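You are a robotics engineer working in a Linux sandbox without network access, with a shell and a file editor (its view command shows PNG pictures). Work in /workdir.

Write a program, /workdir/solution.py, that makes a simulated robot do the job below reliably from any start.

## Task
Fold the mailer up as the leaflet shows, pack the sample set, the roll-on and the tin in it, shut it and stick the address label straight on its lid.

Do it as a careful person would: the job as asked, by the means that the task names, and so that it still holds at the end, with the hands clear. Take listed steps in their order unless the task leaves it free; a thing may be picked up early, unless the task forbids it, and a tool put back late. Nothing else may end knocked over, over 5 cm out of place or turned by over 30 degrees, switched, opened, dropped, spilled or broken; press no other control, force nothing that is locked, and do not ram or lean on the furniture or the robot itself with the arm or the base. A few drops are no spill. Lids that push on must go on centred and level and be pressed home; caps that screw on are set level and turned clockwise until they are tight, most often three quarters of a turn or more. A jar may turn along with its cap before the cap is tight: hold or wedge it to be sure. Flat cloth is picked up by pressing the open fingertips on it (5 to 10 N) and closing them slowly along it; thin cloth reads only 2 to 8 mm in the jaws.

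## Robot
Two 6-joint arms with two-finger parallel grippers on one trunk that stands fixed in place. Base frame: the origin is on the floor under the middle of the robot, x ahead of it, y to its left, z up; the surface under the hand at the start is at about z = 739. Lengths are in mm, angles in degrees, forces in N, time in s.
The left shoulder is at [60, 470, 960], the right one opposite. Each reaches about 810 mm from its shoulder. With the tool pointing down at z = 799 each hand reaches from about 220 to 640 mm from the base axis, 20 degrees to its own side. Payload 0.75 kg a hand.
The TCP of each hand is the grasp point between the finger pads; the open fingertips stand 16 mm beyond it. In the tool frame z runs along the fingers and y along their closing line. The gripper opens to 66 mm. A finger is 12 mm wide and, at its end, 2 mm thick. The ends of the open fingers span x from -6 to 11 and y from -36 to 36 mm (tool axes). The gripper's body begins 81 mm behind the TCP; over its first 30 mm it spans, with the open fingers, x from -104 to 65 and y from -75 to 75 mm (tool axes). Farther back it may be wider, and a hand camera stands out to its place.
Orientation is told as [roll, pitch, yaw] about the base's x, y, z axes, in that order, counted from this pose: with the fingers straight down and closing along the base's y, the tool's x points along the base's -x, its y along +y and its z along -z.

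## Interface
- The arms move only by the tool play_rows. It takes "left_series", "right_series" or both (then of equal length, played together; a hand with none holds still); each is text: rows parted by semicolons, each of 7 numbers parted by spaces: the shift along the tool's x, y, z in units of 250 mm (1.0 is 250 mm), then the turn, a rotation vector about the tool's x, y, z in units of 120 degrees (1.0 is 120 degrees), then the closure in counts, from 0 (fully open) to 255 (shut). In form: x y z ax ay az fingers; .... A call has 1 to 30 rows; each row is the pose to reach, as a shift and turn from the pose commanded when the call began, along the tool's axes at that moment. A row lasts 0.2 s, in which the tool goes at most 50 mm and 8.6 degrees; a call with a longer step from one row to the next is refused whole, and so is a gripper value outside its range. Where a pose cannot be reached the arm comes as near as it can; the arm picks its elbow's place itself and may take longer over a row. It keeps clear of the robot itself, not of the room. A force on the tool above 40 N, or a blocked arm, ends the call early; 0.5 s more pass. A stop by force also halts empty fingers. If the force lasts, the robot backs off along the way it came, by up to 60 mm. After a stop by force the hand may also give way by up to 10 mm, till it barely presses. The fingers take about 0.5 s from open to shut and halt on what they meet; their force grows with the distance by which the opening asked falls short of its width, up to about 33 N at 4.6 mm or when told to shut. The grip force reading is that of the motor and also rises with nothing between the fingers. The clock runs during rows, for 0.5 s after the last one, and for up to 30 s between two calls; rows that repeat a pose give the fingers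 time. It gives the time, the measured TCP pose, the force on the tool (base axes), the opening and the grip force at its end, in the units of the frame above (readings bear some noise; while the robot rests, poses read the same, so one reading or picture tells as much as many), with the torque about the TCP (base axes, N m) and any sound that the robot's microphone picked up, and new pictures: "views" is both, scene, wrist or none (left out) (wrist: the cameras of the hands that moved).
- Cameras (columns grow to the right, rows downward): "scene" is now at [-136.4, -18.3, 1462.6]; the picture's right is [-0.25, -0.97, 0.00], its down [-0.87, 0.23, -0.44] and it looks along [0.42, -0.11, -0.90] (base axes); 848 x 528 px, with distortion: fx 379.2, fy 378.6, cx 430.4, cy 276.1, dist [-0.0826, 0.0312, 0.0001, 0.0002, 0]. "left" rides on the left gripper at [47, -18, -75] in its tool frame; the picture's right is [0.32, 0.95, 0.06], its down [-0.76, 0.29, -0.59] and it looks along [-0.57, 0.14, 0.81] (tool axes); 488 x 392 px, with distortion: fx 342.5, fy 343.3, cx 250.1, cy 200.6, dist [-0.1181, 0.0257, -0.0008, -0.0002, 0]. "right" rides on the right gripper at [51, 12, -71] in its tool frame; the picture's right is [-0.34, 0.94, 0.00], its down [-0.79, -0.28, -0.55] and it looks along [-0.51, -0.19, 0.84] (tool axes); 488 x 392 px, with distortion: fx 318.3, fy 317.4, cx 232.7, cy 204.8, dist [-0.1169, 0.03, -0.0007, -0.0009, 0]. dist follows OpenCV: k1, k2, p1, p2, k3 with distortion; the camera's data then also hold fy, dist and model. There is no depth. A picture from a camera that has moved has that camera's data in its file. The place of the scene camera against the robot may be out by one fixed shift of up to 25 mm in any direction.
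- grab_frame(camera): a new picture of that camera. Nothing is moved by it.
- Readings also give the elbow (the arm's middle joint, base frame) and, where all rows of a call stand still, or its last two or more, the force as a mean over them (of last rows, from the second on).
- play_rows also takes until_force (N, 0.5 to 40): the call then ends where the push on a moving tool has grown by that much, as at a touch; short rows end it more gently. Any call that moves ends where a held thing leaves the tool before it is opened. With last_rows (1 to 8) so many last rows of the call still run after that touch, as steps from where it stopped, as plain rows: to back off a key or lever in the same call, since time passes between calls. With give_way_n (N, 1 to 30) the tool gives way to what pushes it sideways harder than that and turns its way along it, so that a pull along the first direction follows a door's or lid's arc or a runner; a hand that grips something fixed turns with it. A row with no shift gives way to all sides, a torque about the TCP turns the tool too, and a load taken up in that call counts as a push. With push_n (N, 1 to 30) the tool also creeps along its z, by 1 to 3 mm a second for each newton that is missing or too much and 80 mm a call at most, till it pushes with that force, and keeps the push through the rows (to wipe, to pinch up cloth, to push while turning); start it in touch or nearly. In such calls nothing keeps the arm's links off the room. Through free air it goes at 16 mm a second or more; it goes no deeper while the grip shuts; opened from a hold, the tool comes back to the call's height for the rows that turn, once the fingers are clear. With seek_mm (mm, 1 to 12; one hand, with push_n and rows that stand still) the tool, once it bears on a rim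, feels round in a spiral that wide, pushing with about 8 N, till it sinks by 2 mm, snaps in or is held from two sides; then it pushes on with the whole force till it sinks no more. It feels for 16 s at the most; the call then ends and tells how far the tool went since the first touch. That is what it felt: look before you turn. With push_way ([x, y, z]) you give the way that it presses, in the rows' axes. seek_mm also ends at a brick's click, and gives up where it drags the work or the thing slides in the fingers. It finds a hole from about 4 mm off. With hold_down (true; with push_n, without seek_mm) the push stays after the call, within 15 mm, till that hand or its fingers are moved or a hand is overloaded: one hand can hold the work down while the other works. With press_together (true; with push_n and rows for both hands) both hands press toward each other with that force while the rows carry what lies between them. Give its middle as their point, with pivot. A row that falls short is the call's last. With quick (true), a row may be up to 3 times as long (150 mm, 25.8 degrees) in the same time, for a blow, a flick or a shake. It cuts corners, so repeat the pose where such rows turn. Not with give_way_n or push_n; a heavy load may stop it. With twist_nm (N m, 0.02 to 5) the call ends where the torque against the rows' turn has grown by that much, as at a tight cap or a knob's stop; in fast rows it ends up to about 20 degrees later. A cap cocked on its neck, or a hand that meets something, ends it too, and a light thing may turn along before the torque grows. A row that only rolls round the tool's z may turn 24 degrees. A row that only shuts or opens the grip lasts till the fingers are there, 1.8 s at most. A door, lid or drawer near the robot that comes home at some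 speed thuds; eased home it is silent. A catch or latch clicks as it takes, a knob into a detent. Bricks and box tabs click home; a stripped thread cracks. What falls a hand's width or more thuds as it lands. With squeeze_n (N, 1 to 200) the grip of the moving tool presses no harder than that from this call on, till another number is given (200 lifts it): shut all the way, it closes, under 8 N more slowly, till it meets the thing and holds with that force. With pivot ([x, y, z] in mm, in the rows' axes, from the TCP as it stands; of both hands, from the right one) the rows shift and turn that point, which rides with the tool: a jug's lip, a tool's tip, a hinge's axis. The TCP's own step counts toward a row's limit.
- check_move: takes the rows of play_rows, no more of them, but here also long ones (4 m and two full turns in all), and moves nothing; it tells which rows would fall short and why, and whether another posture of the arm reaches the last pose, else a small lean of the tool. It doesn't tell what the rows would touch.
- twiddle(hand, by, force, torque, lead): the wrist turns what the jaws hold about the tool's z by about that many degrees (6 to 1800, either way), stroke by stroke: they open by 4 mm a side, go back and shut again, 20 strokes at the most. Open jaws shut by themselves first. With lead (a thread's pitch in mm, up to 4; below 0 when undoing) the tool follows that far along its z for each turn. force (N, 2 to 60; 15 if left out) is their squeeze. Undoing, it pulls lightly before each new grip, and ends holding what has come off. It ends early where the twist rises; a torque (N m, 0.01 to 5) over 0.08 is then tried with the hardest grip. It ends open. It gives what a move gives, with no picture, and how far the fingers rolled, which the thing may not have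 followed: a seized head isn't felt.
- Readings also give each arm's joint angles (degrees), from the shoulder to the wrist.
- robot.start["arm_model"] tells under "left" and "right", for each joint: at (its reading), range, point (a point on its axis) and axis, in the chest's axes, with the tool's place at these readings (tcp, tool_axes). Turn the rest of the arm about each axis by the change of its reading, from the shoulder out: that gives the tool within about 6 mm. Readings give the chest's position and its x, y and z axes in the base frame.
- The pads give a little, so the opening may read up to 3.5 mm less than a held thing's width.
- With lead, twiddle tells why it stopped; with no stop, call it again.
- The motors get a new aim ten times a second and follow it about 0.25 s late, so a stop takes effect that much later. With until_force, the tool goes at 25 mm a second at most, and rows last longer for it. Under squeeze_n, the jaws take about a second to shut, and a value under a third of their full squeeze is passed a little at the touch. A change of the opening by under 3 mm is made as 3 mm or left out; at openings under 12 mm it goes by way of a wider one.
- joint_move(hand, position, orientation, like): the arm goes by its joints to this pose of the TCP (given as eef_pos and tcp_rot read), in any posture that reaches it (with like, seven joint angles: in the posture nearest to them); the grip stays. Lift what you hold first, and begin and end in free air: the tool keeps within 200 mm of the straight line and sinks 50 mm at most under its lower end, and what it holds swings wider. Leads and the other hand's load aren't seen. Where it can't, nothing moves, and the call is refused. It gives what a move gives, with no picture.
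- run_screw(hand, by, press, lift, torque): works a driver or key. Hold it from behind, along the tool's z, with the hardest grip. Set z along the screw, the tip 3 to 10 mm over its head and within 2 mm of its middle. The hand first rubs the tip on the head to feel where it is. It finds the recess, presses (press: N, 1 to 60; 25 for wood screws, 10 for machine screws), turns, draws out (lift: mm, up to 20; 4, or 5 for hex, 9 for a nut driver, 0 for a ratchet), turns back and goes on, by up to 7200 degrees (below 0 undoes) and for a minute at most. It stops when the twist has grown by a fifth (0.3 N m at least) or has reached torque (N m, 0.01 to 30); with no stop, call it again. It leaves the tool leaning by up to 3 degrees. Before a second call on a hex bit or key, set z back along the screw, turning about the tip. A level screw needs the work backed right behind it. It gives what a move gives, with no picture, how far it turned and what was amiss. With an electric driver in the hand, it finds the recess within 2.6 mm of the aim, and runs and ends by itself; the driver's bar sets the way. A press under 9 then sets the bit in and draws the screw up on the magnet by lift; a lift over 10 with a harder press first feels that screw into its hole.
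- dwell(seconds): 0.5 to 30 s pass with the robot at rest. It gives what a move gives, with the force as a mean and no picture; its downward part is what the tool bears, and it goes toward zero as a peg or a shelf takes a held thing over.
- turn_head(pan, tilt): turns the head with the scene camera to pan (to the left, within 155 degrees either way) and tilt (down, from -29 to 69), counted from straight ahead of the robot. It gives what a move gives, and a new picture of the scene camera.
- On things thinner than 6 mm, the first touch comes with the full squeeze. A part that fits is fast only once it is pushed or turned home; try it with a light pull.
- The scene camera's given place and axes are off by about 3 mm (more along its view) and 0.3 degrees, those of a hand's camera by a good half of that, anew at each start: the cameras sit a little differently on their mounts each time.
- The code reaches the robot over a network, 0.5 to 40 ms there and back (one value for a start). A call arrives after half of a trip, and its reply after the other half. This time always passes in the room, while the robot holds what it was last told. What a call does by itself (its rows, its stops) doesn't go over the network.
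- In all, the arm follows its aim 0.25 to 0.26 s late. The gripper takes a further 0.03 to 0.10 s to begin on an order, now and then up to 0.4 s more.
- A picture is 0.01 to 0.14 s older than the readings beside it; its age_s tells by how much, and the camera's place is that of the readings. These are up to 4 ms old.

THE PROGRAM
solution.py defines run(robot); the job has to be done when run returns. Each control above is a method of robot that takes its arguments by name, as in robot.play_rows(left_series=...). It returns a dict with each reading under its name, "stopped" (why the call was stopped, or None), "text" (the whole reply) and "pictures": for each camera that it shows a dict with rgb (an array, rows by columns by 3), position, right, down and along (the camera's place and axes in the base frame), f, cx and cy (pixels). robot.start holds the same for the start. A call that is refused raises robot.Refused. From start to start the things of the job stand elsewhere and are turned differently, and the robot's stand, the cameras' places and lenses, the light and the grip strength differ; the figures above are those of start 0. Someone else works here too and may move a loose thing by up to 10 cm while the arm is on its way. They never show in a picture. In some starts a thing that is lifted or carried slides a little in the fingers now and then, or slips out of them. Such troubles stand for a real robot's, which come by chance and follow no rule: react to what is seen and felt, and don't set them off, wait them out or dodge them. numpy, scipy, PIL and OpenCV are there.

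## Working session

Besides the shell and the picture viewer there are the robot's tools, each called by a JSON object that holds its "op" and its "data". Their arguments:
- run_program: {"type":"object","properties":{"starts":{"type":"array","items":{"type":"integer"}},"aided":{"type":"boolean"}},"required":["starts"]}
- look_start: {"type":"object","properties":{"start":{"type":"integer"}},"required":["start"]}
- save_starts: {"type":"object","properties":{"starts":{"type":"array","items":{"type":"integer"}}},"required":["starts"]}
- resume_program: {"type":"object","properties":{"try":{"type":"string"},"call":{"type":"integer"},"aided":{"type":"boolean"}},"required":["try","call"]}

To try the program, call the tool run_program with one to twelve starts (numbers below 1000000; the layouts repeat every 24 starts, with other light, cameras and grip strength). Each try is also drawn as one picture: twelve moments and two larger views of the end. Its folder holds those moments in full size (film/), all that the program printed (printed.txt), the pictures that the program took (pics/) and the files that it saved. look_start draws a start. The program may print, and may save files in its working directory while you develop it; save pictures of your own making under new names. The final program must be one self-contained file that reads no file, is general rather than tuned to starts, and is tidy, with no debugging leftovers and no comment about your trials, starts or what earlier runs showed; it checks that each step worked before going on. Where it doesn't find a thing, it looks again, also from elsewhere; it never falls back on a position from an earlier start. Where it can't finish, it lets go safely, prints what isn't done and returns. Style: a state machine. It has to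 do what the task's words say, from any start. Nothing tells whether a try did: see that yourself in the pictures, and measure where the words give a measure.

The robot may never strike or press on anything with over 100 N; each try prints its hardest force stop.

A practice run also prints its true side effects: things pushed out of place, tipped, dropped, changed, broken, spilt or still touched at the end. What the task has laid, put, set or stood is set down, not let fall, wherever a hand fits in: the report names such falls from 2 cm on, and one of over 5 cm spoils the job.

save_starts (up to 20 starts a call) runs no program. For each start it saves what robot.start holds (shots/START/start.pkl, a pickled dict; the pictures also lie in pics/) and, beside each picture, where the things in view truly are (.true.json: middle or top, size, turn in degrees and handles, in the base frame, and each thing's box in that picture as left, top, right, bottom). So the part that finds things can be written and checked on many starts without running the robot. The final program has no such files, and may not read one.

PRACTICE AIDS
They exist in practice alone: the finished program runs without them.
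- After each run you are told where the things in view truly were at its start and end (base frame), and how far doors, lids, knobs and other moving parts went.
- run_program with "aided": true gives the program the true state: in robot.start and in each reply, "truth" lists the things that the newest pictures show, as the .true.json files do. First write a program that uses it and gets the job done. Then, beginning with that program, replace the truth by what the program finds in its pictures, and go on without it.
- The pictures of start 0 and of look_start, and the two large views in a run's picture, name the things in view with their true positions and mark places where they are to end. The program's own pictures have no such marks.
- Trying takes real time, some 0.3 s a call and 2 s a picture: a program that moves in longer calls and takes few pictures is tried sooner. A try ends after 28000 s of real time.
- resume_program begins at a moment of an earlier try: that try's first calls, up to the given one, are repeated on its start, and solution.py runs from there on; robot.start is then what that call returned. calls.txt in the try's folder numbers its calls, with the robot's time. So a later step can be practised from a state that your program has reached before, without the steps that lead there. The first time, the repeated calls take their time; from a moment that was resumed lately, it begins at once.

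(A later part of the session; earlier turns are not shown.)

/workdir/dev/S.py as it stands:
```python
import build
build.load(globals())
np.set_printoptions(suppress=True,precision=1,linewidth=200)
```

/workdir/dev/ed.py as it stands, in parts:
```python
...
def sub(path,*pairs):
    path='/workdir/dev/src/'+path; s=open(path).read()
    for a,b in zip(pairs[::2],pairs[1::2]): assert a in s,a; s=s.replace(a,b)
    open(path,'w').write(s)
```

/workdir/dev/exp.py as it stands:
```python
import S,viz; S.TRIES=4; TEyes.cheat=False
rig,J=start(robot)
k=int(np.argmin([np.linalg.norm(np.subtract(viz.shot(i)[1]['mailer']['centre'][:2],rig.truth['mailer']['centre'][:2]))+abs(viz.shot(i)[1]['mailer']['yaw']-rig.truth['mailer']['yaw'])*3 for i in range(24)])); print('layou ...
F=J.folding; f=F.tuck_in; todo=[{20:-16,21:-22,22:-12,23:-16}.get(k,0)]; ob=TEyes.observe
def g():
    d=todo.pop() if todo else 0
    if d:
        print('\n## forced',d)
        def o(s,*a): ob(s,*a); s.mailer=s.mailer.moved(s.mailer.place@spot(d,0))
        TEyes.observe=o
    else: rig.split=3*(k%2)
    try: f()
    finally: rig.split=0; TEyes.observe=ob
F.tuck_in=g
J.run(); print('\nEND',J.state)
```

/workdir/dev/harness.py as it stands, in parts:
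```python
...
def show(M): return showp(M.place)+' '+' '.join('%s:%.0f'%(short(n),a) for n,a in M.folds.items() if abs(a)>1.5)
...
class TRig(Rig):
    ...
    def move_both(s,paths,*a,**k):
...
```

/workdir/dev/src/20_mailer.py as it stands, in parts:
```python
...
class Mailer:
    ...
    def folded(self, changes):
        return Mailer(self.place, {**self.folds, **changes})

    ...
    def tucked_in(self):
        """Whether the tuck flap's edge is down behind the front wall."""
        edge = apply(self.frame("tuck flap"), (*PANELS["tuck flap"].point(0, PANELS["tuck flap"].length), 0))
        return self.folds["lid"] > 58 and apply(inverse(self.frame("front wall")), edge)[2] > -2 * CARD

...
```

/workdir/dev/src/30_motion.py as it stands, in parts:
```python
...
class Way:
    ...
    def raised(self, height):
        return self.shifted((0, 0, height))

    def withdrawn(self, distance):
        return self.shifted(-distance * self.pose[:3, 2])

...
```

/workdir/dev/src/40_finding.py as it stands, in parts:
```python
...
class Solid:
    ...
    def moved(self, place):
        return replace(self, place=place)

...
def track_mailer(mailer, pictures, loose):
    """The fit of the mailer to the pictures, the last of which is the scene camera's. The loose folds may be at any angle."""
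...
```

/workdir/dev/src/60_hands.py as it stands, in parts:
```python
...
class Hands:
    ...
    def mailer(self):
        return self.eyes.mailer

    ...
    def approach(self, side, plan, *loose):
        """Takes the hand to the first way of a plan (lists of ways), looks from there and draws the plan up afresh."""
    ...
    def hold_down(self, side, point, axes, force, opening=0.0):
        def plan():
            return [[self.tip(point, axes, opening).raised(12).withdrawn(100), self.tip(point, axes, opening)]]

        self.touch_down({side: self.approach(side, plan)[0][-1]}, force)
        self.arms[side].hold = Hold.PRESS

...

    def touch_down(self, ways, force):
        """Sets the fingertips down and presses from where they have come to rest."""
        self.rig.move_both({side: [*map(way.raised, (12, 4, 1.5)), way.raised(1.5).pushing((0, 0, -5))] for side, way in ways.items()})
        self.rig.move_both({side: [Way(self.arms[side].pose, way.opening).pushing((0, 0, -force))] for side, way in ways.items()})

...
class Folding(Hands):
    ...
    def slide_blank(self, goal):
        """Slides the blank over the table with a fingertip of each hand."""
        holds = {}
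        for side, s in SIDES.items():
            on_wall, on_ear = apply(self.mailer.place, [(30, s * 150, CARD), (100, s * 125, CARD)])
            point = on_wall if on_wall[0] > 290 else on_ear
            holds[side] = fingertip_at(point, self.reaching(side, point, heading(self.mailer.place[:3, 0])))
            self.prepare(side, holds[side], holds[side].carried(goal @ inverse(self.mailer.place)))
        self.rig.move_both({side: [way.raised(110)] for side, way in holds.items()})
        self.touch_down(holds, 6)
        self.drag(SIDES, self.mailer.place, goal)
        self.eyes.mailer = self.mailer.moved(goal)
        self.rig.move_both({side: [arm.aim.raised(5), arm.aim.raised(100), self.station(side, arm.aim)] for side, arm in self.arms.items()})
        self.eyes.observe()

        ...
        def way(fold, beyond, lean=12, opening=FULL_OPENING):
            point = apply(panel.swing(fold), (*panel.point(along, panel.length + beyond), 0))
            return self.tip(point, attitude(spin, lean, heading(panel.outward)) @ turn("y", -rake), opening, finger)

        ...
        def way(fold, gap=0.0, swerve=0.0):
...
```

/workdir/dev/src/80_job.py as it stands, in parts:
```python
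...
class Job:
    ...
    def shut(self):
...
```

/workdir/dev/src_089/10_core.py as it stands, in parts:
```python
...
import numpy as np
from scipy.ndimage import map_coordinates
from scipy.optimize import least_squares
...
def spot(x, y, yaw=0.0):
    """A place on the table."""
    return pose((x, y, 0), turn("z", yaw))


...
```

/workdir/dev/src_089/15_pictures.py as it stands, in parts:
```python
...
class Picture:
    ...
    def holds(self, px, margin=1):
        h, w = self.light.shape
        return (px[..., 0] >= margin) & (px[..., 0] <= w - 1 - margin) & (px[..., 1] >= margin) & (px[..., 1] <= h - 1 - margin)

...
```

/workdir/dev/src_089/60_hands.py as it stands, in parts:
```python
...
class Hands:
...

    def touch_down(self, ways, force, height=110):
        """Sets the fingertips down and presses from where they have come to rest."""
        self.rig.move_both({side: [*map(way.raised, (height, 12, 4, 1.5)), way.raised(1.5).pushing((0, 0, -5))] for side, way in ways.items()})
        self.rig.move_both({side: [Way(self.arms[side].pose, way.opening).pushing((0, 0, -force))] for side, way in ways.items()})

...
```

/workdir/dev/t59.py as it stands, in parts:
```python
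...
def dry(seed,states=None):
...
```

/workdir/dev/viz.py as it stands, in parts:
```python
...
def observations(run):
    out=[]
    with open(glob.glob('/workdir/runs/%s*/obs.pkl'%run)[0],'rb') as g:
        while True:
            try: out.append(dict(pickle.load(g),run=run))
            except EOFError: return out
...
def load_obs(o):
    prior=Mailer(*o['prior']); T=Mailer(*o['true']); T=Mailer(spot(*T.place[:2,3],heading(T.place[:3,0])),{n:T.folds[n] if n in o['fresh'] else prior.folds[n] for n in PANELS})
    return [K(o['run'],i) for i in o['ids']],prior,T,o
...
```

```bash
cd /workdir/dev; cat src/70_carrying.py
```

```text
# ---------------------------------------------------------------- the goods and the label

TABLE = Grid((190, -200), (700, 460), 4)
GOODS_SQUEEZE = 12
PACKING_RAKES = (15, 21, 9)
PARKING_RAKES = (20, 10, 30, 0, 40, -15)
# Leans, and spins against their heading, at which the pads and not the fingers' smooth sides bear on a top: surely, and barely.
SLIDING_ATTITUDES = (((28, 35, 42), (180, 0, -90)), ((50, 62), (90, -90)))
SLIDING_FORCE = 10
PACKING_WIDTH = 152
PACKING_MIDDLE = 1
PACKING_TILT = 15
LABEL_SPOT = (2, -17)
LABEL_FREE_END = 26.7
PEELING_LEANS = range(65, 10, -5)
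LID_HEIGHT = 72


def room_around(polygons):
    """How far (mm) each cell of the table is from the nearest of these outlines."""
    return np.minimum(cv2.distanceTransform(1 - TABLE.cover(polygons), cv2.DIST_L2, 5) * TABLE.step, 99)


def room_for(solid, yaw, room):
    """The least room under the solid, for each cell of the table on which it might be set."""
    footprint = Grid((-64, -64), (65, 65), TABLE.step).cover([solid.moved(spot(0, 0, yaw)).corners()])
    return cv2.erode(np.float32(room), footprint)


def unwound(place):
    """The heading of a place, counted within the range through which the left wrist can roll."""
    return wrap(heading(place[:3, 0]) + 30) - 30


def lies_about(solid, place):
    """Whether a solid lies as near to a place as it could be put."""
    distance, angle = gap(solid.place, place)
    return distance < 10 and (solid.round or abs(wrap(angle, 180)) < 12)


def overstep(solid):
    """How far (mm) one of the packed goods juts into the room that the lid's wings and tuck flap need."""
    u, v, _ = solid.corners().T
    return max(np.abs(v).max() - 83, -u.min() - 52)


def swept(outlines, *places):
    """The outlines at many stages of a slide through these places."""
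    return [apply(blend(a, b, t), np.insert(outline, 2, 0, 1))
            for a, b in zip(places, places[1:]) for t in np.linspace(0, 1, 12) for outline in outlines]


class Carrying(Hands):
    """The left hand's work with the goods."""

    missed_grasps = 0

    def plan_parking(self, needed, wanted):
        """The moves that get all goods out of the room that is needed now and, if they can, out of that wanted later."""
        points, needed, wanted = TABLE.points(), room_around(needed), room_around(wanted)
        to_leaflet = -15 - apply(inverse(self.eyes.leaflet), points)[..., 1]
        awkward = (np.interp(points[..., 0], (266, 274, 500, 540), (9000, 70, 20, 0)) + 9000 * (to_leaflet < 36)
                   + np.interp(apply(inverse(self.eyes.table_edge), points)[..., 1], (-50, -33, -29), (0, 30, 9000)))

        def in_the_way(solid):
            under = TABLE.cover([solid.corners()]) > 0
            return 9000 * (needed[under].min(initial=99) < 7) + 1500 * (wanted[under].min(initial=99) < 7)

        def spots(solid, others):
            room = np.minimum.reduce([needed, room_around(other.corners() for other in others) - 4, to_leaflet])
            for yaw, least_x in ((90, 0), (125, 305), (130, 592)):
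                reach = np.linalg.norm(TABLE.xy + 60 * vec(cos(yaw), sin(yaw)) - self.arms["left"].shoulder, axis=-1)
                cost = (100 + awkward + 9000 * (points[..., 0] < least_x) + np.interp(reach, (450, 560, 572, 580), (0, 80, 300, 9000))
                        + np.interp(room_for(solid, yaw, room), (0, 7, 14, 30), (9000, 900, 30, 0))
                        + np.interp(room_for(solid, yaw, wanted), (8, 14), (1500, 0)))
                if cost.min() < 9000:
                    yield cost.min(), spot(*TABLE.xy.reshape(-1, 2)[cost.argmin()], yaw)

        def plans(waiting, parked):
            yield sum(map(in_the_way, waiting.values())), []
            for name, solid in waiting.items():
                rest = {key: other for key, other in waiting.items() if key != name}
                for cost, place in spots(solid, [*rest.values(), *parked]):
                    more, moves = cheapest(plans(rest, [*parked, solid.moved(place)]))
                    yield cost + more, moves if lies_about(solid, place) else [(name, place), *moves]

        return cheapest(plans(self.eyes.goods, []))[1]

    def grasp(self, solid, rake):
        axes = attitude() @ turn("y", rake)
        return fingertip_at((0, 0, 3 + 6 * abs(sin(rake))), axes, min(solid.size[1] + 16, FULL_OPENING)).carried(solid.place)

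    def viewpoint(self, way):
        """Back from a way and tipped, so that the hand's camera sees all that will lie between the fingers."""
        return Way(way.pose @ pose((0, 0, -160), turn("y", 12)) @ pose((0, 0, 75)), FULL_OPENING)

    def turning(self, solid, place, rake, point):
        """The ways that turn a grasped solid, at a point in the air, till it lies as at this place."""
        return [self.grasp(solid.moved(pose(point, turn("z", yaw))), rake) for yaw in np.linspace(unwound(solid.place), unwound(place), 3)]

    def choose_grasp(self, name, solid, rakes, onward):
        """The hand's yaw against the solid, and its rake, with which it can be taken and carried along the onward ways."""
        arm, options = self.arms["left"], []
        yaws = itertools.product(range(0, 360, 20), [0]) if solid.round else itertools.product((0, 180), (0, -10, 10))
        for (yaw, skew), (rank, rake) in itertools.product(yaws, enumerate(rakes)):
            turned = solid.turned(yaw + skew)
            way = self.grasp(turned, rake)
            clearance = min(self.clearance(way, name), self.clearance(self.viewpoint(way), name))
            if clearance > 4 and arm.angles_for(way.pose, vec(30, 50, 70, 0, 50, 30 + unwound(turned.place)))[1] < 1:
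                ways = [self.viewpoint(way), way, *onward(turned, rake)]
                turning = sum(gap(a.pose, b.pose)[1] for a, b in zip(ways, ways[1:]))
                options.append((rank + abs(skew) + turning / 60 - min(clearance, 15), (yaw + skew, rake), ways))
        options.sort(key=lambda option: option[0])
        return next((choice for _, choice, ways in options if self.can_come_over(*ways)), None)

    def can_come_over(self, way, *then):
        return self.arms["left"].can_follow([self.station("left", way), self.round_lid("left", way), way, *then])

    def come_over(self, way, *then):
        """Takes the hand from its station to a way, round the mailer's upright lid."""
        self.prepare("left", self.round_lid("left", way), way, *then)
        self.rig.move("left", self.round_lid("left", way), way)

    def look_closely(self, name):
        """Finds one of the goods with the left hand's camera, or else from elsewhere. Tells if it lay as expected."""
        expected, picture = self.eyes.goods[name], self.eyes.picture("left")
        found = self.eyes.search_near(expected, picture, 40)
        if not found:
            self.leave("left", self.round_lid("left", self.arms["left"].aim))
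        self.eyes.goods[name] = found or self.eyes.seek(name, expected, GOODS_AREA, "left", picture)
        return found

    def draw_nearer(self, name, rakes, onward):
        """Slides one of the goods with the fingertips to where it can be grasped, and gives that grasp."""
        solid, arm = self.eyes.goods[name], self.arms["left"]
        start = solid.place[:3, 3]
        low = [corners for corners in self.mailer.corners() if corners[:, 2].min() < 20]
        room = room_around(low + [other.corners() for key, other in self.eyes.goods.items() if key != name])
        toward = heading(arm.shoulder - start[:2])

        def suits(goal, distance):
            stops = [solid.moved(blend(solid.place, goal, 1 + miss / distance)) for miss in (-12, 0)]
            return (room[TABLE.cover(swept([solid.outline], solid.place, goal)[4:]) > 0].min(initial=99) > 2
                    and apply(inverse(self.eyes.table_edge), goal[:3, 3])[1] < -35
                    and all(self.choose_grasp(name, stop, rakes, onward) for stop in stops))

        def touches(goal, leans, spins):
            """The fingertips on its middle or, where that is too near the robot's deck, on its far end."""
            far_end = max(apply(solid.place, np.outer((-1, 1), (solid.size[0] / 2 - 12, 0, 0))), key=lambda end: end[0])
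            for point in np.add((start - 9 * unit(goal[:3, 3] - start), far_end), (0, 0, solid.height + 2)):
                for lean, spin, way in itertools.product(leans, spins, (toward, toward - 25, 95, 75, 45, 0)):
                    yield fingertip_at(point, attitude(way + spin, lean, way))

        def slides():
            swerves = (0, -25, 25, -50, 50, -90, 90, -135, 135, 180)
            for attitudes, distance, swerve in itertools.product(SLIDING_ATTITUDES, range(30, 181, 25), swerves):
                goal = spot(distance * cos(toward + swerve), distance * sin(toward + swerve)) @ solid.place
                for way in touches(goal, *attitudes) if suits(goal, distance) else ():
                    there = way.carried(goal @ inverse(solid.place))
                    ways = [way.raised(110), *(way.toward(there, t) for t in np.linspace(0, 1, 5)), there.raised(60)]
                    if min(self.clearance(way, name) for way in ways) > 6 and self.can_come_over(*ways) and arm.keeps_wrist_bent(ways):
                        yield goal, ways

        goal, ways = next(slides(), (None, None))
        check(ways, f"the {name} lies where it cannot be grasped")
        self.come_over(*ways)
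        self.touch_down({"left": ways[1]}, SLIDING_FORCE)
        self.drag(["left"], solid.place, goal, SLIDING_FORCE)
        self.eyes.goods[name] = solid.moved(goal)
        self.leave("left", arm.aim.raised(5), arm.aim.raised(60), self.round_lid("left", arm.aim.raised(60)))
        return self.choose_grasp(name, self.eyes.goods[name], rakes, onward)

    def pick_up(self, name, rakes, onward):
        """Shuts the fingers on one of the goods, after a miss at another rake. Gives the ways from there on."""
        rakes = np.roll(rakes, -self.missed_grasps)
        arm, choice = self.arms["left"], self.choose_grasp(name, self.eyes.goods[name], rakes, onward)
        yaw, rake = choice or self.draw_nearer(name, rakes, onward)
        expected = self.eyes.goods[name]
        way = self.grasp(expected.turned(yaw), rake)
        self.come_over(self.viewpoint(way), way, *onward(expected.turned(yaw), rake))
        seen = self.look_closely(name)
        check(seen and gap(seen.place, expected.place)[0] < 25, f"the {name} does not lie where it was")
        way = self.grasp(seen.turned(yaw), rake)
        path = [way.opened(0) for way in (way, *onward(seen.turned(yaw), rake))]
        check(self.clearance(way, name) > 2 and arm.room(arm.q, [arm.aim, *path]) > 1, f"the {name} needs another grasp")
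        self.missed_grasps += 1
        self.rig.move("left", way.raised(30))
        self.rig.move("left", way.raised(8), way, speed=60)
        check(arm.lag[2] < 6, f"the fingers do not pass the {name}")
        self.rig.move("left", path[0], squeeze_n=GOODS_SQUEEZE)
        self.rig.wait(1)
        check(abs(arm.opening - seen.size[1]) < 7, f"the {name} is not between the fingers")
        self.missed_grasps = 0
        return path

    def carry(self, name, path):
        """Carries what the fingers hold to the end of a path and lets go. If the hand is stopped, it sets it back."""
        arm, solid = self.arms["left"], self.eyes.goods[name]
        width, arm.hold = arm.opening, Hold.GOODS
        for reached, way in enumerate(path[1:]):
            try:
                self.rig.move("left", way, speed=120 if reached < len(path) - 3 else 50)
                check(arm.opening > width / 2, f"the {name} has slipped out of the fingers")
            except Trouble:
                arm.hold = None
                self.rig.move("left", *[Way(arm.pose)] * 5)
                if arm.opening > width / 2:
                    self.rig.move("left", *path[reached::-1], speed=60)
                self.eyes.goods[name] = solid.moved(pose((*arm.pose[:2, 3], 0), solid.place[:3, :3]))
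                raise
        arm.hold = None
        self.rig.move("left", path[-1].opened(width + 5.5), squeeze_n=FULL_SQUEEZE)

    def park(self, name, place):
        def onward(solid, rake):
            there = self.grasp(solid.moved(place), rake)
            middle = np.clip((solid.place + place)[:2, 3] / 2, (380, 0), (470, 400))
            return [self.grasp(solid, rake).raised(30), *self.turning(solid, place, rake, (*middle, 30)), *map(there.raised, (30, 8, -1))]

        self.carry(name, self.pick_up(name, PARKING_RAKES, onward))
        self.eyes.goods[name] = self.eyes.goods[name].moved(place)
        way = self.arms["left"].aim
        self.rig.move("left", way.raised(30), self.viewpoint(way))
        if self.look_closely(name):
            self.leave("left", self.round_lid("left", self.viewpoint(way)))

    def next_lane(self, width):
        """Where in the mailer the next of the goods is let go. Beside a wall it is tilted, to keep the hand off that wall."""
        spans = sorted((solid.corners()[:, 1].min(), solid.corners()[:, 1].max()) for solid in self.eyes.packed.values())
        bounds = [-PACKING_WIDTH / 2, *itertools.chain(*spans), PACKING_WIDTH / 2]
        low, high = max(zip(bounds[::2], bounds[1::2]), key=lambda free: free[1] - free[0])
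        if high - low < width + 11:
            return pose((0, 0, CARD + max(solid.height for solid in self.eyes.packed.values())), turn("z", 180))
        middle = max(high - width / 2, low + width / 2, key=abs) if len(self.eyes.goods) > 1 else (low + high) / 2
        side, tilt = np.sign(middle), np.interp(abs(middle) + width / 2, (54, PACKING_WIDTH / 2), (0, PACKING_TILT))
        return pose((PACKING_MIDDLE, middle - side * width / 2, CARD), turn("x", side * tilt)) @ spot(0, side * width / 2, 180)

    def pack(self, name):
        lane = self.next_lane(self.eyes.goods[name].size[1])

        def onward(solid, rake):
            place, lifted = self.mailer.place @ lane, self.grasp(solid, rake).raised(30)
            there, beside = self.grasp(solid.moved(place), rake), apply(self.mailer.place, (-50, 222, 125))
            return [lifted, lifted.shifted((0, max(0, beside[1] - solid.place[1, 3]), 95)), *self.turning(solid, place, rake, beside),
                    there.shifted((-8, 0, 100)), *map(there.raised, (85, 8, -1))]

        self.carry(name, self.pick_up(name, PACKING_RAKES, onward))
        self.eyes.packed[name] = self.eyes.goods.pop(name).moved(spot(*lane[:2, 3]))
        self.rig.move("left", *map(self.arms["left"].aim.raised, (25, 90)))
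        self.look_inside()

    def overlooking(self):
        return self.tip((-15, 35, 195), attitude(180) @ turn("y", 24), FULL_OPENING)

    def look_inside(self):
        self.rig.move("left", self.overlooking())
        self.eyes.look_inside()
        self.leave("left", self.overlooking())

    def draw_inward(self, name):
        """While one hand holds the mailer, the other's fingertips slide one of the packed goods off the walls."""
        solid = self.eyes.packed[name]
        (u, v), yaw, limit = solid.place[:2, 3], heading(solid.place[:3, 0]), (PACKING_WIDTH - solid.size[1]) / 2 - 5
        side = "left" if v > 0 else "right"
        goal = spot(max(u, solid.size[0] / 2 - 45), np.clip(v, -limit, limit), yaw - (not solid.round) * np.clip(wrap(yaw, 180), -10, 10))
        axes = turn("x", SIDES[side] * np.interp(abs(v), (0, 50, 70), (-15, 0, 10))) @ attitude(180) @ turn("y", PACKING_RAKES[0])
        way = self.tip((np.clip(u, -8, 4), np.clip(v, -72, 72), CARD + solid.height + 2), axes)
        beside = way.shifted((-40, SIDES[side] * 150, 110))
        self.hold_wall_top(OTHER[side])
        self.prepare(side, beside, way.raised(110), way)
        self.rig.move(side, beside)
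        self.touch_down({side: way}, 6)
        self.drag([side], self.mailer.place @ solid.place, self.mailer.place @ goal)
        self.eyes.packed[name] = solid.moved(goal)
        self.leave(side, *map(self.arms[side].aim.raised, (5, 110)), beside)
        self.release(OTHER[side])
        self.prepare("left", self.overlooking())
        self.look_inside()


class Labelling(Hands):
    """Takes the label off its feeder and sticks it on the lid."""

    lean = None
    laid = False

    def laying(self, u, z, opening=0.0):
        return self.tip((LABEL_SPOT[0] + u, LABEL_SPOT[1], z), attitude(-90, 62, 180), opening)

    def dabbing(self, u):
        return self.tip((LABEL_SPOT[0] + u, LABEL_SPOT[1], LID_HEIGHT + 1), attitude(-90, 30, 90))

    def inspect_label(self):
        """Looks at the label in the right hand with the left hand's camera. Gives how it is shifted and turned in the fingers."""
        arm = self.arms["right"]
        pinch = arm.pose @ pose((0, 0, FINGERTIP), attitude(-90, 90, 180).T)
        fit = fit_held_label(self.eyes.label, pinch, self.eyes.picture("left"))
        if fit.support < 0.5:
            arm.hold = None
            raise Trouble("the label is not in the fingers")
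        return spot(*fit.values[:3])

    def peeling(self, lean):
        """The ways that come under the label's free end, bend it up till it is pinched, and draw it off."""
        axes, label, bent = attitude(-90, lean, 180), self.eyes.label, np.interp(lean, (15, 65), (74, 18))

        def lifting(bend, gap=0.0):
            edge = vec(LABEL_FREE_END * (1 - cos(bend)) - LABEL.size[0] / 2, 0, label.height + LABEL_FREE_END * sin(bend))
            opening = np.interp(bent - bend, (0, 18, 58), (0, 24, 50))
            return fingertip_at(edge + axes @ (0, -gap, LABEL.size[0] / 2 - LABEL_GRIP), axes, opening, -1).carried(label.place)

        under, shut = lifting(0, 8), lifting(bent)
        away = [shut.shifted(label.place[:3, :3] @ shift) for shift in ((-10, 0, 2), (-20, 0, 16), (-26, 0, 66))]
        return [shut.withdrawn(40).raised(30).opened(FULL_OPENING), under.withdrawn(25), under], [*map(lifting, steps(0, bent, 6)), shut], away

    def pinch(self):
        """Pinches the label's free end. The hand lies as flat as the robot's deck and the arm's reach allow."""
        def suits(lean):
            ways = sum(self.peeling(lean), [])
            ways.insert(0, self.station("right", ways[0]))
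            return min(map(self.clearance, ways)) > 0 and arm.can_follow(ways) and arm.keeps_wrist_bent(ways)

        arm = self.arms["right"]
        self.lean = next(filter(suits, PEELING_LEANS), None)
        check(self.lean, "the label is out of reach")
        near, pinch, away = self.peeling(self.lean)
        self.prepare("right", *near, *pinch, *away)
        self.rig.move("right", near[0])
        seen = self.eyes.search_near(self.eyes.label, self.eyes.picture("right"), 30)
        check(seen, "the label is no longer where it was")
        self.eyes.label = self.eyes.label.moved(blend(self.eyes.label.place, seen.place, 0.5))
        near, pinch, _ = self.peeling(self.lean)
        self.rig.move("right", *near[1:], speed=80)
        try:
            self.rig.move("right", *pinch, speed=30)
        finally:
            arm.hold = Hold.LABEL if arm.opening < 5 else None
        check(arm.hold, "the fingers have not shut on the label")

    def peel(self):
        self.rig.move("right", *self.peeling(self.lean)[-1], speed=30)

    def stick(self):
        """The right hand lays the label on the lid, and lets go once the left hand has pressed the far end on."""
        arm, keys = self.arms["right"], ((-20, 150), (-20, 128), (-20, 115), (-23, 98), (-26, 88), (-28, 79))
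        down = [self.laying(*key) for key in keys]
        self.prepare("left", self.dabbing(25).withdrawn(105), self.dabbing(25))
        self.rig.move("left", self.dabbing(25).withdrawn(105))
        self.eyes.observe("left")
        if arm.room(arm.q, [arm.aim, *down]) < 2:
            self.rig.swing("right", [self.station("right", down[0]), *down])
        self.rig.move("right", *(self.laying(*key) for key in keys[:2]))
        pinch = self.mailer.place @ spot(LABEL_SPOT[0] - LABEL_GRIP, LABEL_SPOT[1])
        correction = pinch @ inverse(self.inspect_label()) @ inverse(pinch)

        def laying(*key):
            return self.laying(*key).carried(correction)

        self.rig.move("right", *(laying(*key) for key in keys[1:]), speed=30)
        self.dab(25)
        self.rig.move("right", laying(-28, 80, 6), laying(-28, 82, 14), laying(-28, 82, 14))
        arm.hold, self.laid = None, True
        self.rig.move("right", laying(-45, 82, 14), speed=20)
        self.leave("right", laying(-45, 150, 14))
        self.rig.move("left", self.arms["left"].aim.raised(12))

    def smooth(self):
        """Presses the laid label on along its length. Gives where it lies on the mailer."""
        above = Way(self.dabbing(0).pose @ pose((32, 0, -120)))
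        if gap(self.arms["left"].pose, self.dabbing(0).pose)[0] > 50:
            self.prepare("left", above, self.dabbing(0))
            self.rig.move("left", above)
        for u in (0, -27):
            self.dab(u)
            self.rig.move("left", self.dabbing(u).raised(12))
        self.rig.move("left", above)
        self.eyes.observe("left", "lid")
        expected = replace(self.eyes.label, place=self.mailer.place @ spot(*LABEL_SPOT), height=LID_HEIGHT)
        seen = self.eyes.search_near(expected, self.eyes.picture("left"), 40)
        self.leave("left", above)
        seen = seen or self.eyes.search_near(expected, self.eyes.picture("scene"), 40)
        check(seen, "the label is not seen on the lid")
        return inverse(self.mailer.place) @ seen.place

    def dab(self, u):
        way = self.dabbing(u)
        self.rig.move("left", way.raised(11), way.raised(3), way, way.pushing((0, 0, -5)), speed=80)
```

```bash
cd /workdir/dev; cat > e_.py <<'E'
from ed import *
sub('10_core.py','import map_coordinates','import map_coordinates, maximum_filter')
sub('60_hands.py','''    def touch_down(self, ways, force):''','''    def touch_down(self, ways, force, height=110):''','raised, (12, 4, 1.5)','raised, (height, 12, 4, 1.5)',
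'''        self.rig.move_both({side: [way.raised(110)] for side, way in holds.items()})
''','','opening).raised(12).withdrawn(100)','opening).raised(20).withdrawn(90)','self.approach(side, plan)[0][-1]}, force)','self.approach(side, plan)[0][-1]}, force, 20)')
E
python3 e_.py; cat > t86.py <<'E'
from viz import *
import time
for run in sorted(glob.glob('../runs/09[23]_start*')):
  for o in observations(run[8:]):
    if not('lid' in o['loose'] and 'tuck flap' in o['loose'] and len(o['ids'])>1 or o['n']==747): continue
    Ps,prior,T,o=load_obs(o); t=time.time(); f=track_mailer(prior,Ps,('lid','tuck flap')); M=f.shape
    print(run[8:],o['n'],o['by'],'sup %.2f %.1fs'%(f.support,time.time()-t),[(round(prior.folds[k]),round(M.folds[k]),round(T.folds[k])) for k in ('lid','tuck flap')],M.tucked_in(),flush=True)
E
python3 t86.py; grep -n "def observe" -A22 harness.py
```

```text
092_start132 723 press_lid:518 sup 0.73 8.4s [(91, 91, 91), (89, 120, 88)] True
092_start134 629 press_lid:518 sup 0.74 8.4s [(91, 91, 91), (89, 121, 88)] True
092_start138 642 press_lid:518 sup 0.75 8.7s [(91, 90, 91), (89, 86, 88)] True
093_start140 597 press_lid:517 sup 0.55 17.5s [(91, 8, 6), (89, 65, 67)] False
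093_start140 622 press_lid:517 sup 0.68 8.8s [(91, 91, 91), (89, 89, 88)] True
093_start141 611 press_lid:517 sup 0.60 17.5s [(91, 9, 4), (89, 61, 62)] False
093_start141 641 press_lid:517 sup 0.74 8.7s [(91, 89, 91), (89, 87, 88)] True
093_start142 628 press_lid:517 sup 0.64 17.0s [(91, 45, 47), (89, 59, 58)] False
093_start142 642 raise_lid:394 sup 0.56 8.1s [(46, 44, 47), (24, 65, 58)] False
093_start142 702 raise_lid:394 sup 0.54 8.5s [(36, 21, 20), (72, 46, 72)] False
093_start142 710 raise_lid:394 sup 0.59 8.3s [(21, 22, 20), (46, 44, 46)] False
093_start142 747 tuck_in:506 sup 0.63 8.2s [(19, 14, 14), (101, 46, 46)] False
093_start142 758 press_lid:517 sup 0.64 8.2s [(91, 55, 57), (89, -38, -39)] False
093_start143 693 press_lid:517 sup 0.58 16.8s [(91, 5, 5), (89, 40, 64)] False
093_start143 723 press_lid:517 sup 0.67 8.5s [(91, 55, 55), (89, 47, 50)] False
093_start145 634 press_lid:517 sup 0.72 8.6s [(91, 90, 91), (89, 119, 88)] True
71:    def observe(s,side=None,*loose):
72-        r=s.rig; prior=s.mailer; s.ids=[]; n0=r.n
73-        if getattr(s,'gauge',0) and 'mailer' in r.truth: r.W=np.eye(4); r.W=pose((*(prior.place-r.real().place)[:2,3],0)); s.gauge=False; print('\n# gauge',iv(r.W[:2,3]),end='')
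74-        t=time.process_time()
75-        try: M=super().observe(side,*loose)
76-        finally:
77-            T=r.real() if 'mailer' in r.truth else None; fresh=[n for n in PANELS if r.truth.get('mailer '+n,{}).get('n',-1)>n0]; by=caller(('30_motion','harness','50_eyes'))
78-            with open('obs.pkl','ab') as g: pickle.dump(dict(n=r.n,by=by,ids=s.ids,prior=(prior.place,prior.folds),loose=loose,true=T and (T.place,T.folds),fresh=fresh),g)
79-        o='\n# %d %s'%(r.n,by)
80-        if T:
81-            d=inverse(T.place)@M.place; o+=' '+showp(T.place)+' '+' '.join('%s:%.0f'%(short(n),T.folds[n]) for n in PANELS if n in loose or n in fresh and abs(T.folds[n]-prior.folds[n])>4)
82-            o+=' ERR '+iv([*d[:2,3],heading(d[:3,0])])+' '+' '.join('%s%+.0f'%(short(n),M.folds[n]-T.folds[n]) for n in fresh if abs(M.folds[n]-T.folds[n])>5)
83-            if s.cheat: s.mailer=flatten(T).folded({n:prior.folds[n] for n in PANELS if n not in fresh})
84-        else: o+=' '+showp(M.place)+' '+' '.join('%s:%.0f'%(short(n),M.folds[n]) for n in PANELS if n in loose or abs(M.folds[n]-prior.folds[n])>4)
85-        print(o,end=''); return s.mailer
86-    def tell(s,f,solid,what):
87-        r=s.rig; n=next((n for n,g in GOODS.items() if (g.rim,g.foot,g.round)==(solid.rim,solid.foot,solid.round)),'address label'); o='\n# %s %s '%(what,n)
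88-        if f: o+=showp(f.place)
89-        if f and n in r.truth: t=r.truth[n]; o+=' ERR '+iv([*(f.place[:2,3]-apply(r.W,t['centre'])[:2]),0 if f.round else wrap(heading(f.place[:3,0])-t['yaw']-90*(n not in GOODS),180)])
90-        print(o,end=''); return f
91-    def search_near(s,solid,picture,reach): return s.tell(super().search_near(solid,picture,reach),solid,picture.id[2:-4])
92-    def seek(s,name,solid,*a): return s.tell(super().seek(name,solid,*a),solid,'seek')
93-class LocalEyes(Eyes):
--
95:    def observe(s,*a): s.mailer=flatten(s.rig.real()); return s.mailer
96-    def seek(s,name,solid,*a):
97-        b=s.rig.robot.d.body(name); return replace(solid,place=spot(*b.xpos[:2]*1000,heading(b.xmat.reshape(3,3)[:,0])))
98-    def search_near(s,solid,*a): return s.seek(next(n for n,g in GOODS.items() if g.rim==solid.rim),solid)
99-class TJob(Job):
100-    until=None
101-    def step(s):
102-        if s.state.name==s.until: s.state=State.DONE; return
103-        s.rig.keep=lambda:dict(eyes={k:v for k,v in s.eyes.__dict__.items() if k!='rig'},state=s.state.name,job={k:v for k,v in s.__dict__.items() if k not in('rig','eyes','state','failures','visits','until') and not isinstance(v,Hands)})
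104-        print('\n## %d %.0fs %s '%(s.rig.n,getattr(s.rig,"t",0),s.state.name),end=''); super().step()
105-    def let_go(s,*a): print('#! recover',end=''); super().let_go(*a)
106-def start(robot,run=None,n=None):
107-    if run is None: rig=TRig(robot); return rig,TJob(rig,TEyes(rig))
108-    with open(f'/workdir/runs/{run}/states.pkl','rb') as g:
109-        while True:
110-            d=pickle.load(g)
111-            if d['n']==n: break
112-    rig=TRig.__new__(TRig); k=d.pop('keep'); rig.__dict__.update(d,robot=robot,reply=robot.start,last={},quiet=False,local=False); rig.note(robot.start)
113-    e=TEyes(rig); e.__dict__.update(k['eyes']); J=TJob(rig,e); J.__dict__.update(k['job']); J.state=State[k['state']]; return rig,J
114-def local(k=0,items=None,**kw):
115-    import sim,viz
116-    st,tr,tz=viz.shot(k); L=spot(*tr['address label']['centre'][:2],tr['address label']['yaw']+90); FD=L@spot(43,0)
117-    its=[(n,(items or {}).get(n[:1],(*tr[n]['centre'][:2],tr[n]['yaw'])),tr[n]['size']) for n in GOODS]
```

```bash
cd /workdir/dev; cat > t87.py <<'E'
from t59 import *
R=defaultdict(list)
for seed in range(24):
    T,low,J=dry(seed,'SHUT'); F=J.folding; e=J.eyes; r=np.random.default_rng(seed)
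    if T: print(seed,T)
    try:
        J.shut(); e.mailer=e.mailer.moved(e.mailer.place@spot(r.uniform(-5,55),r.uniform(-10,25),r.uniform(-4,25))).folded({'lid':r.uniform(40,62),'tuck flap':r.uniform(50,70)})
        J.state=State.SHUT; J.failures[J.state]=1
        while J.state.name!='PEEL_LABEL': J.state=getattr(J,J.state.name.lower())()
    except Trouble as t: print(seed,J.state,t,show(e.mailer)[:45])
    for k,v in J.rig.low.items(): R[k].append(v)
for k,v in R.items():
    v=sorted(v); x=[a for a,_ in v]
    if x[0]<5: print(k,len(x),'min %.1f %s p10 %.1f med %.1f'%(x[0],v[0][1],np.percentile(x,10),np.median(x)))
E
nproc; (python3 t87.py > t87.out 2>&1 &) ; cat > t86.py <<'E'
from viz import *
import time
for run in sorted(glob.glob('../runs/08*_start*')+glob.glob('../runs/079*_start*')):
  try: O=observations(run[8:])
  except IndexError: continue
  for o in O:
    if not('lid' in o['loose'] and 'tuck flap' in o['loose'] and len(o['ids'])>1) or not o['true']: continue
    Ps,prior,T,o=load_obs(o); t=time.time(); f=track_mailer(prior,Ps,('lid','tuck flap')); M=f.shape
    print(run[8:],o['n'],[(round(M.folds[k]),round(T.folds[k])) for k in ('lid','tuck flap')],M.tucked_in(),flush=True)
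E
timeout 500 python3 t86.py; cat t87.out
```

```text
2
079_start84 701 [(89, 91), (87, 88)] True
079_start86 617 [(91, 91), (121, 88)] True
079_start88 609 [(89, 91), (120, 88)] True
079_start90 609 [(89, 91), (121, 88)] True
079_start94 625 [(91, 91), (121, 88)] True
079_start95 664 [(91, 91), (93, 88)] True
088_start101 634 [(91, 91), (94, 88)] True
088_start102 608 [(89, 91), (119, 88)] True
088_start226 609 [(92, 91), (95, 88)] True
088_start235 630 [(91, 91), (90, 88)] True
088_start244 625 [(91, 91), (90, 88)] True
088_start287 636 [(90, 91), (86, 88)] True
088_start291 628 [(90, 91), (89, 88)] True
```

```bash
cd /workdir/dev; while pgrep -f t87.py >/dev/null; do sleep 5; done; cat t87.out
```

```text
M r:roll_side:465 24 min 2.3 j4- p10 3.5 med 4.4
M r:latch_side:476 24 min 2.9 j4- p10 3.5 med 4.3
M r:latch_side:477 24 min 3.5 j4- p10 4.0 med 4.8
M r:latch_side:479 24 min 3.2 j4- p10 3.7 med 4.6
M r:latch_side:482 24 min 3.2 j4- p10 3.7 med 4.6
M r:latch_side:484 24 min 3.2 j4- p10 3.7 med 4.6
M r:latch_side:485 24 min 3.2 j4- p10 3.7 med 4.6
M r:seat_side:490 24 min 2.6 j4- p10 3.2 med 4.1
M l:roll_side:465 24 min 3.9 j4- p10 4.2 med 4.4
M l:latch_side:476 24 min 3.8 j4- p10 4.1 med 4.3
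M l:latch_side:477 24 min 4.3 j4- p10 4.5 med 4.7
M l:latch_side:479 24 min 4.1 j4- p10 4.3 med 4.5
M l:latch_side:482 24 min 4.1 j4- p10 4.3 med 4.5
M l:latch_side:484 24 min 4.1 j4- p10 4.3 med 4.5
M l:latch_side:485 24 min 4.1 j4- p10 4.3 med 4.5
M l:seat_side:490 24 min 3.6 j4- p10 3.9 med 4.2
```

```bash
cd /workdir/dev; sed -i 's/S.TRIES=4; //; s/{20:-16,21:-22,22:-12,23:-16}/{20:-12,21:-10,22:-12,23:-16}/' exp.py; cat ../solution.py | head -20
```

```text
import sys, traceback, shutil
sys.path.insert(0,'/workdir/dev')
def run(robot):
    env={'robot':robot}
    out=open('out.txt','w',buffering=1); old=sys.stdout; sys.stdout=out
    src=open('/workdir/dev/exp.py').read(); open('exp.py','w').write(src)
    import build; open('built.py','w').write(build.text())
    try: exec(compile('from harness import *\n'+src,'exp','exec'),env)
    except Exception: traceback.print_exc(file=out)
    try: env["rig"].call("grab_frame",camera="scene")
    except Exception: pass
    sys.stdout=old; out.close()
```

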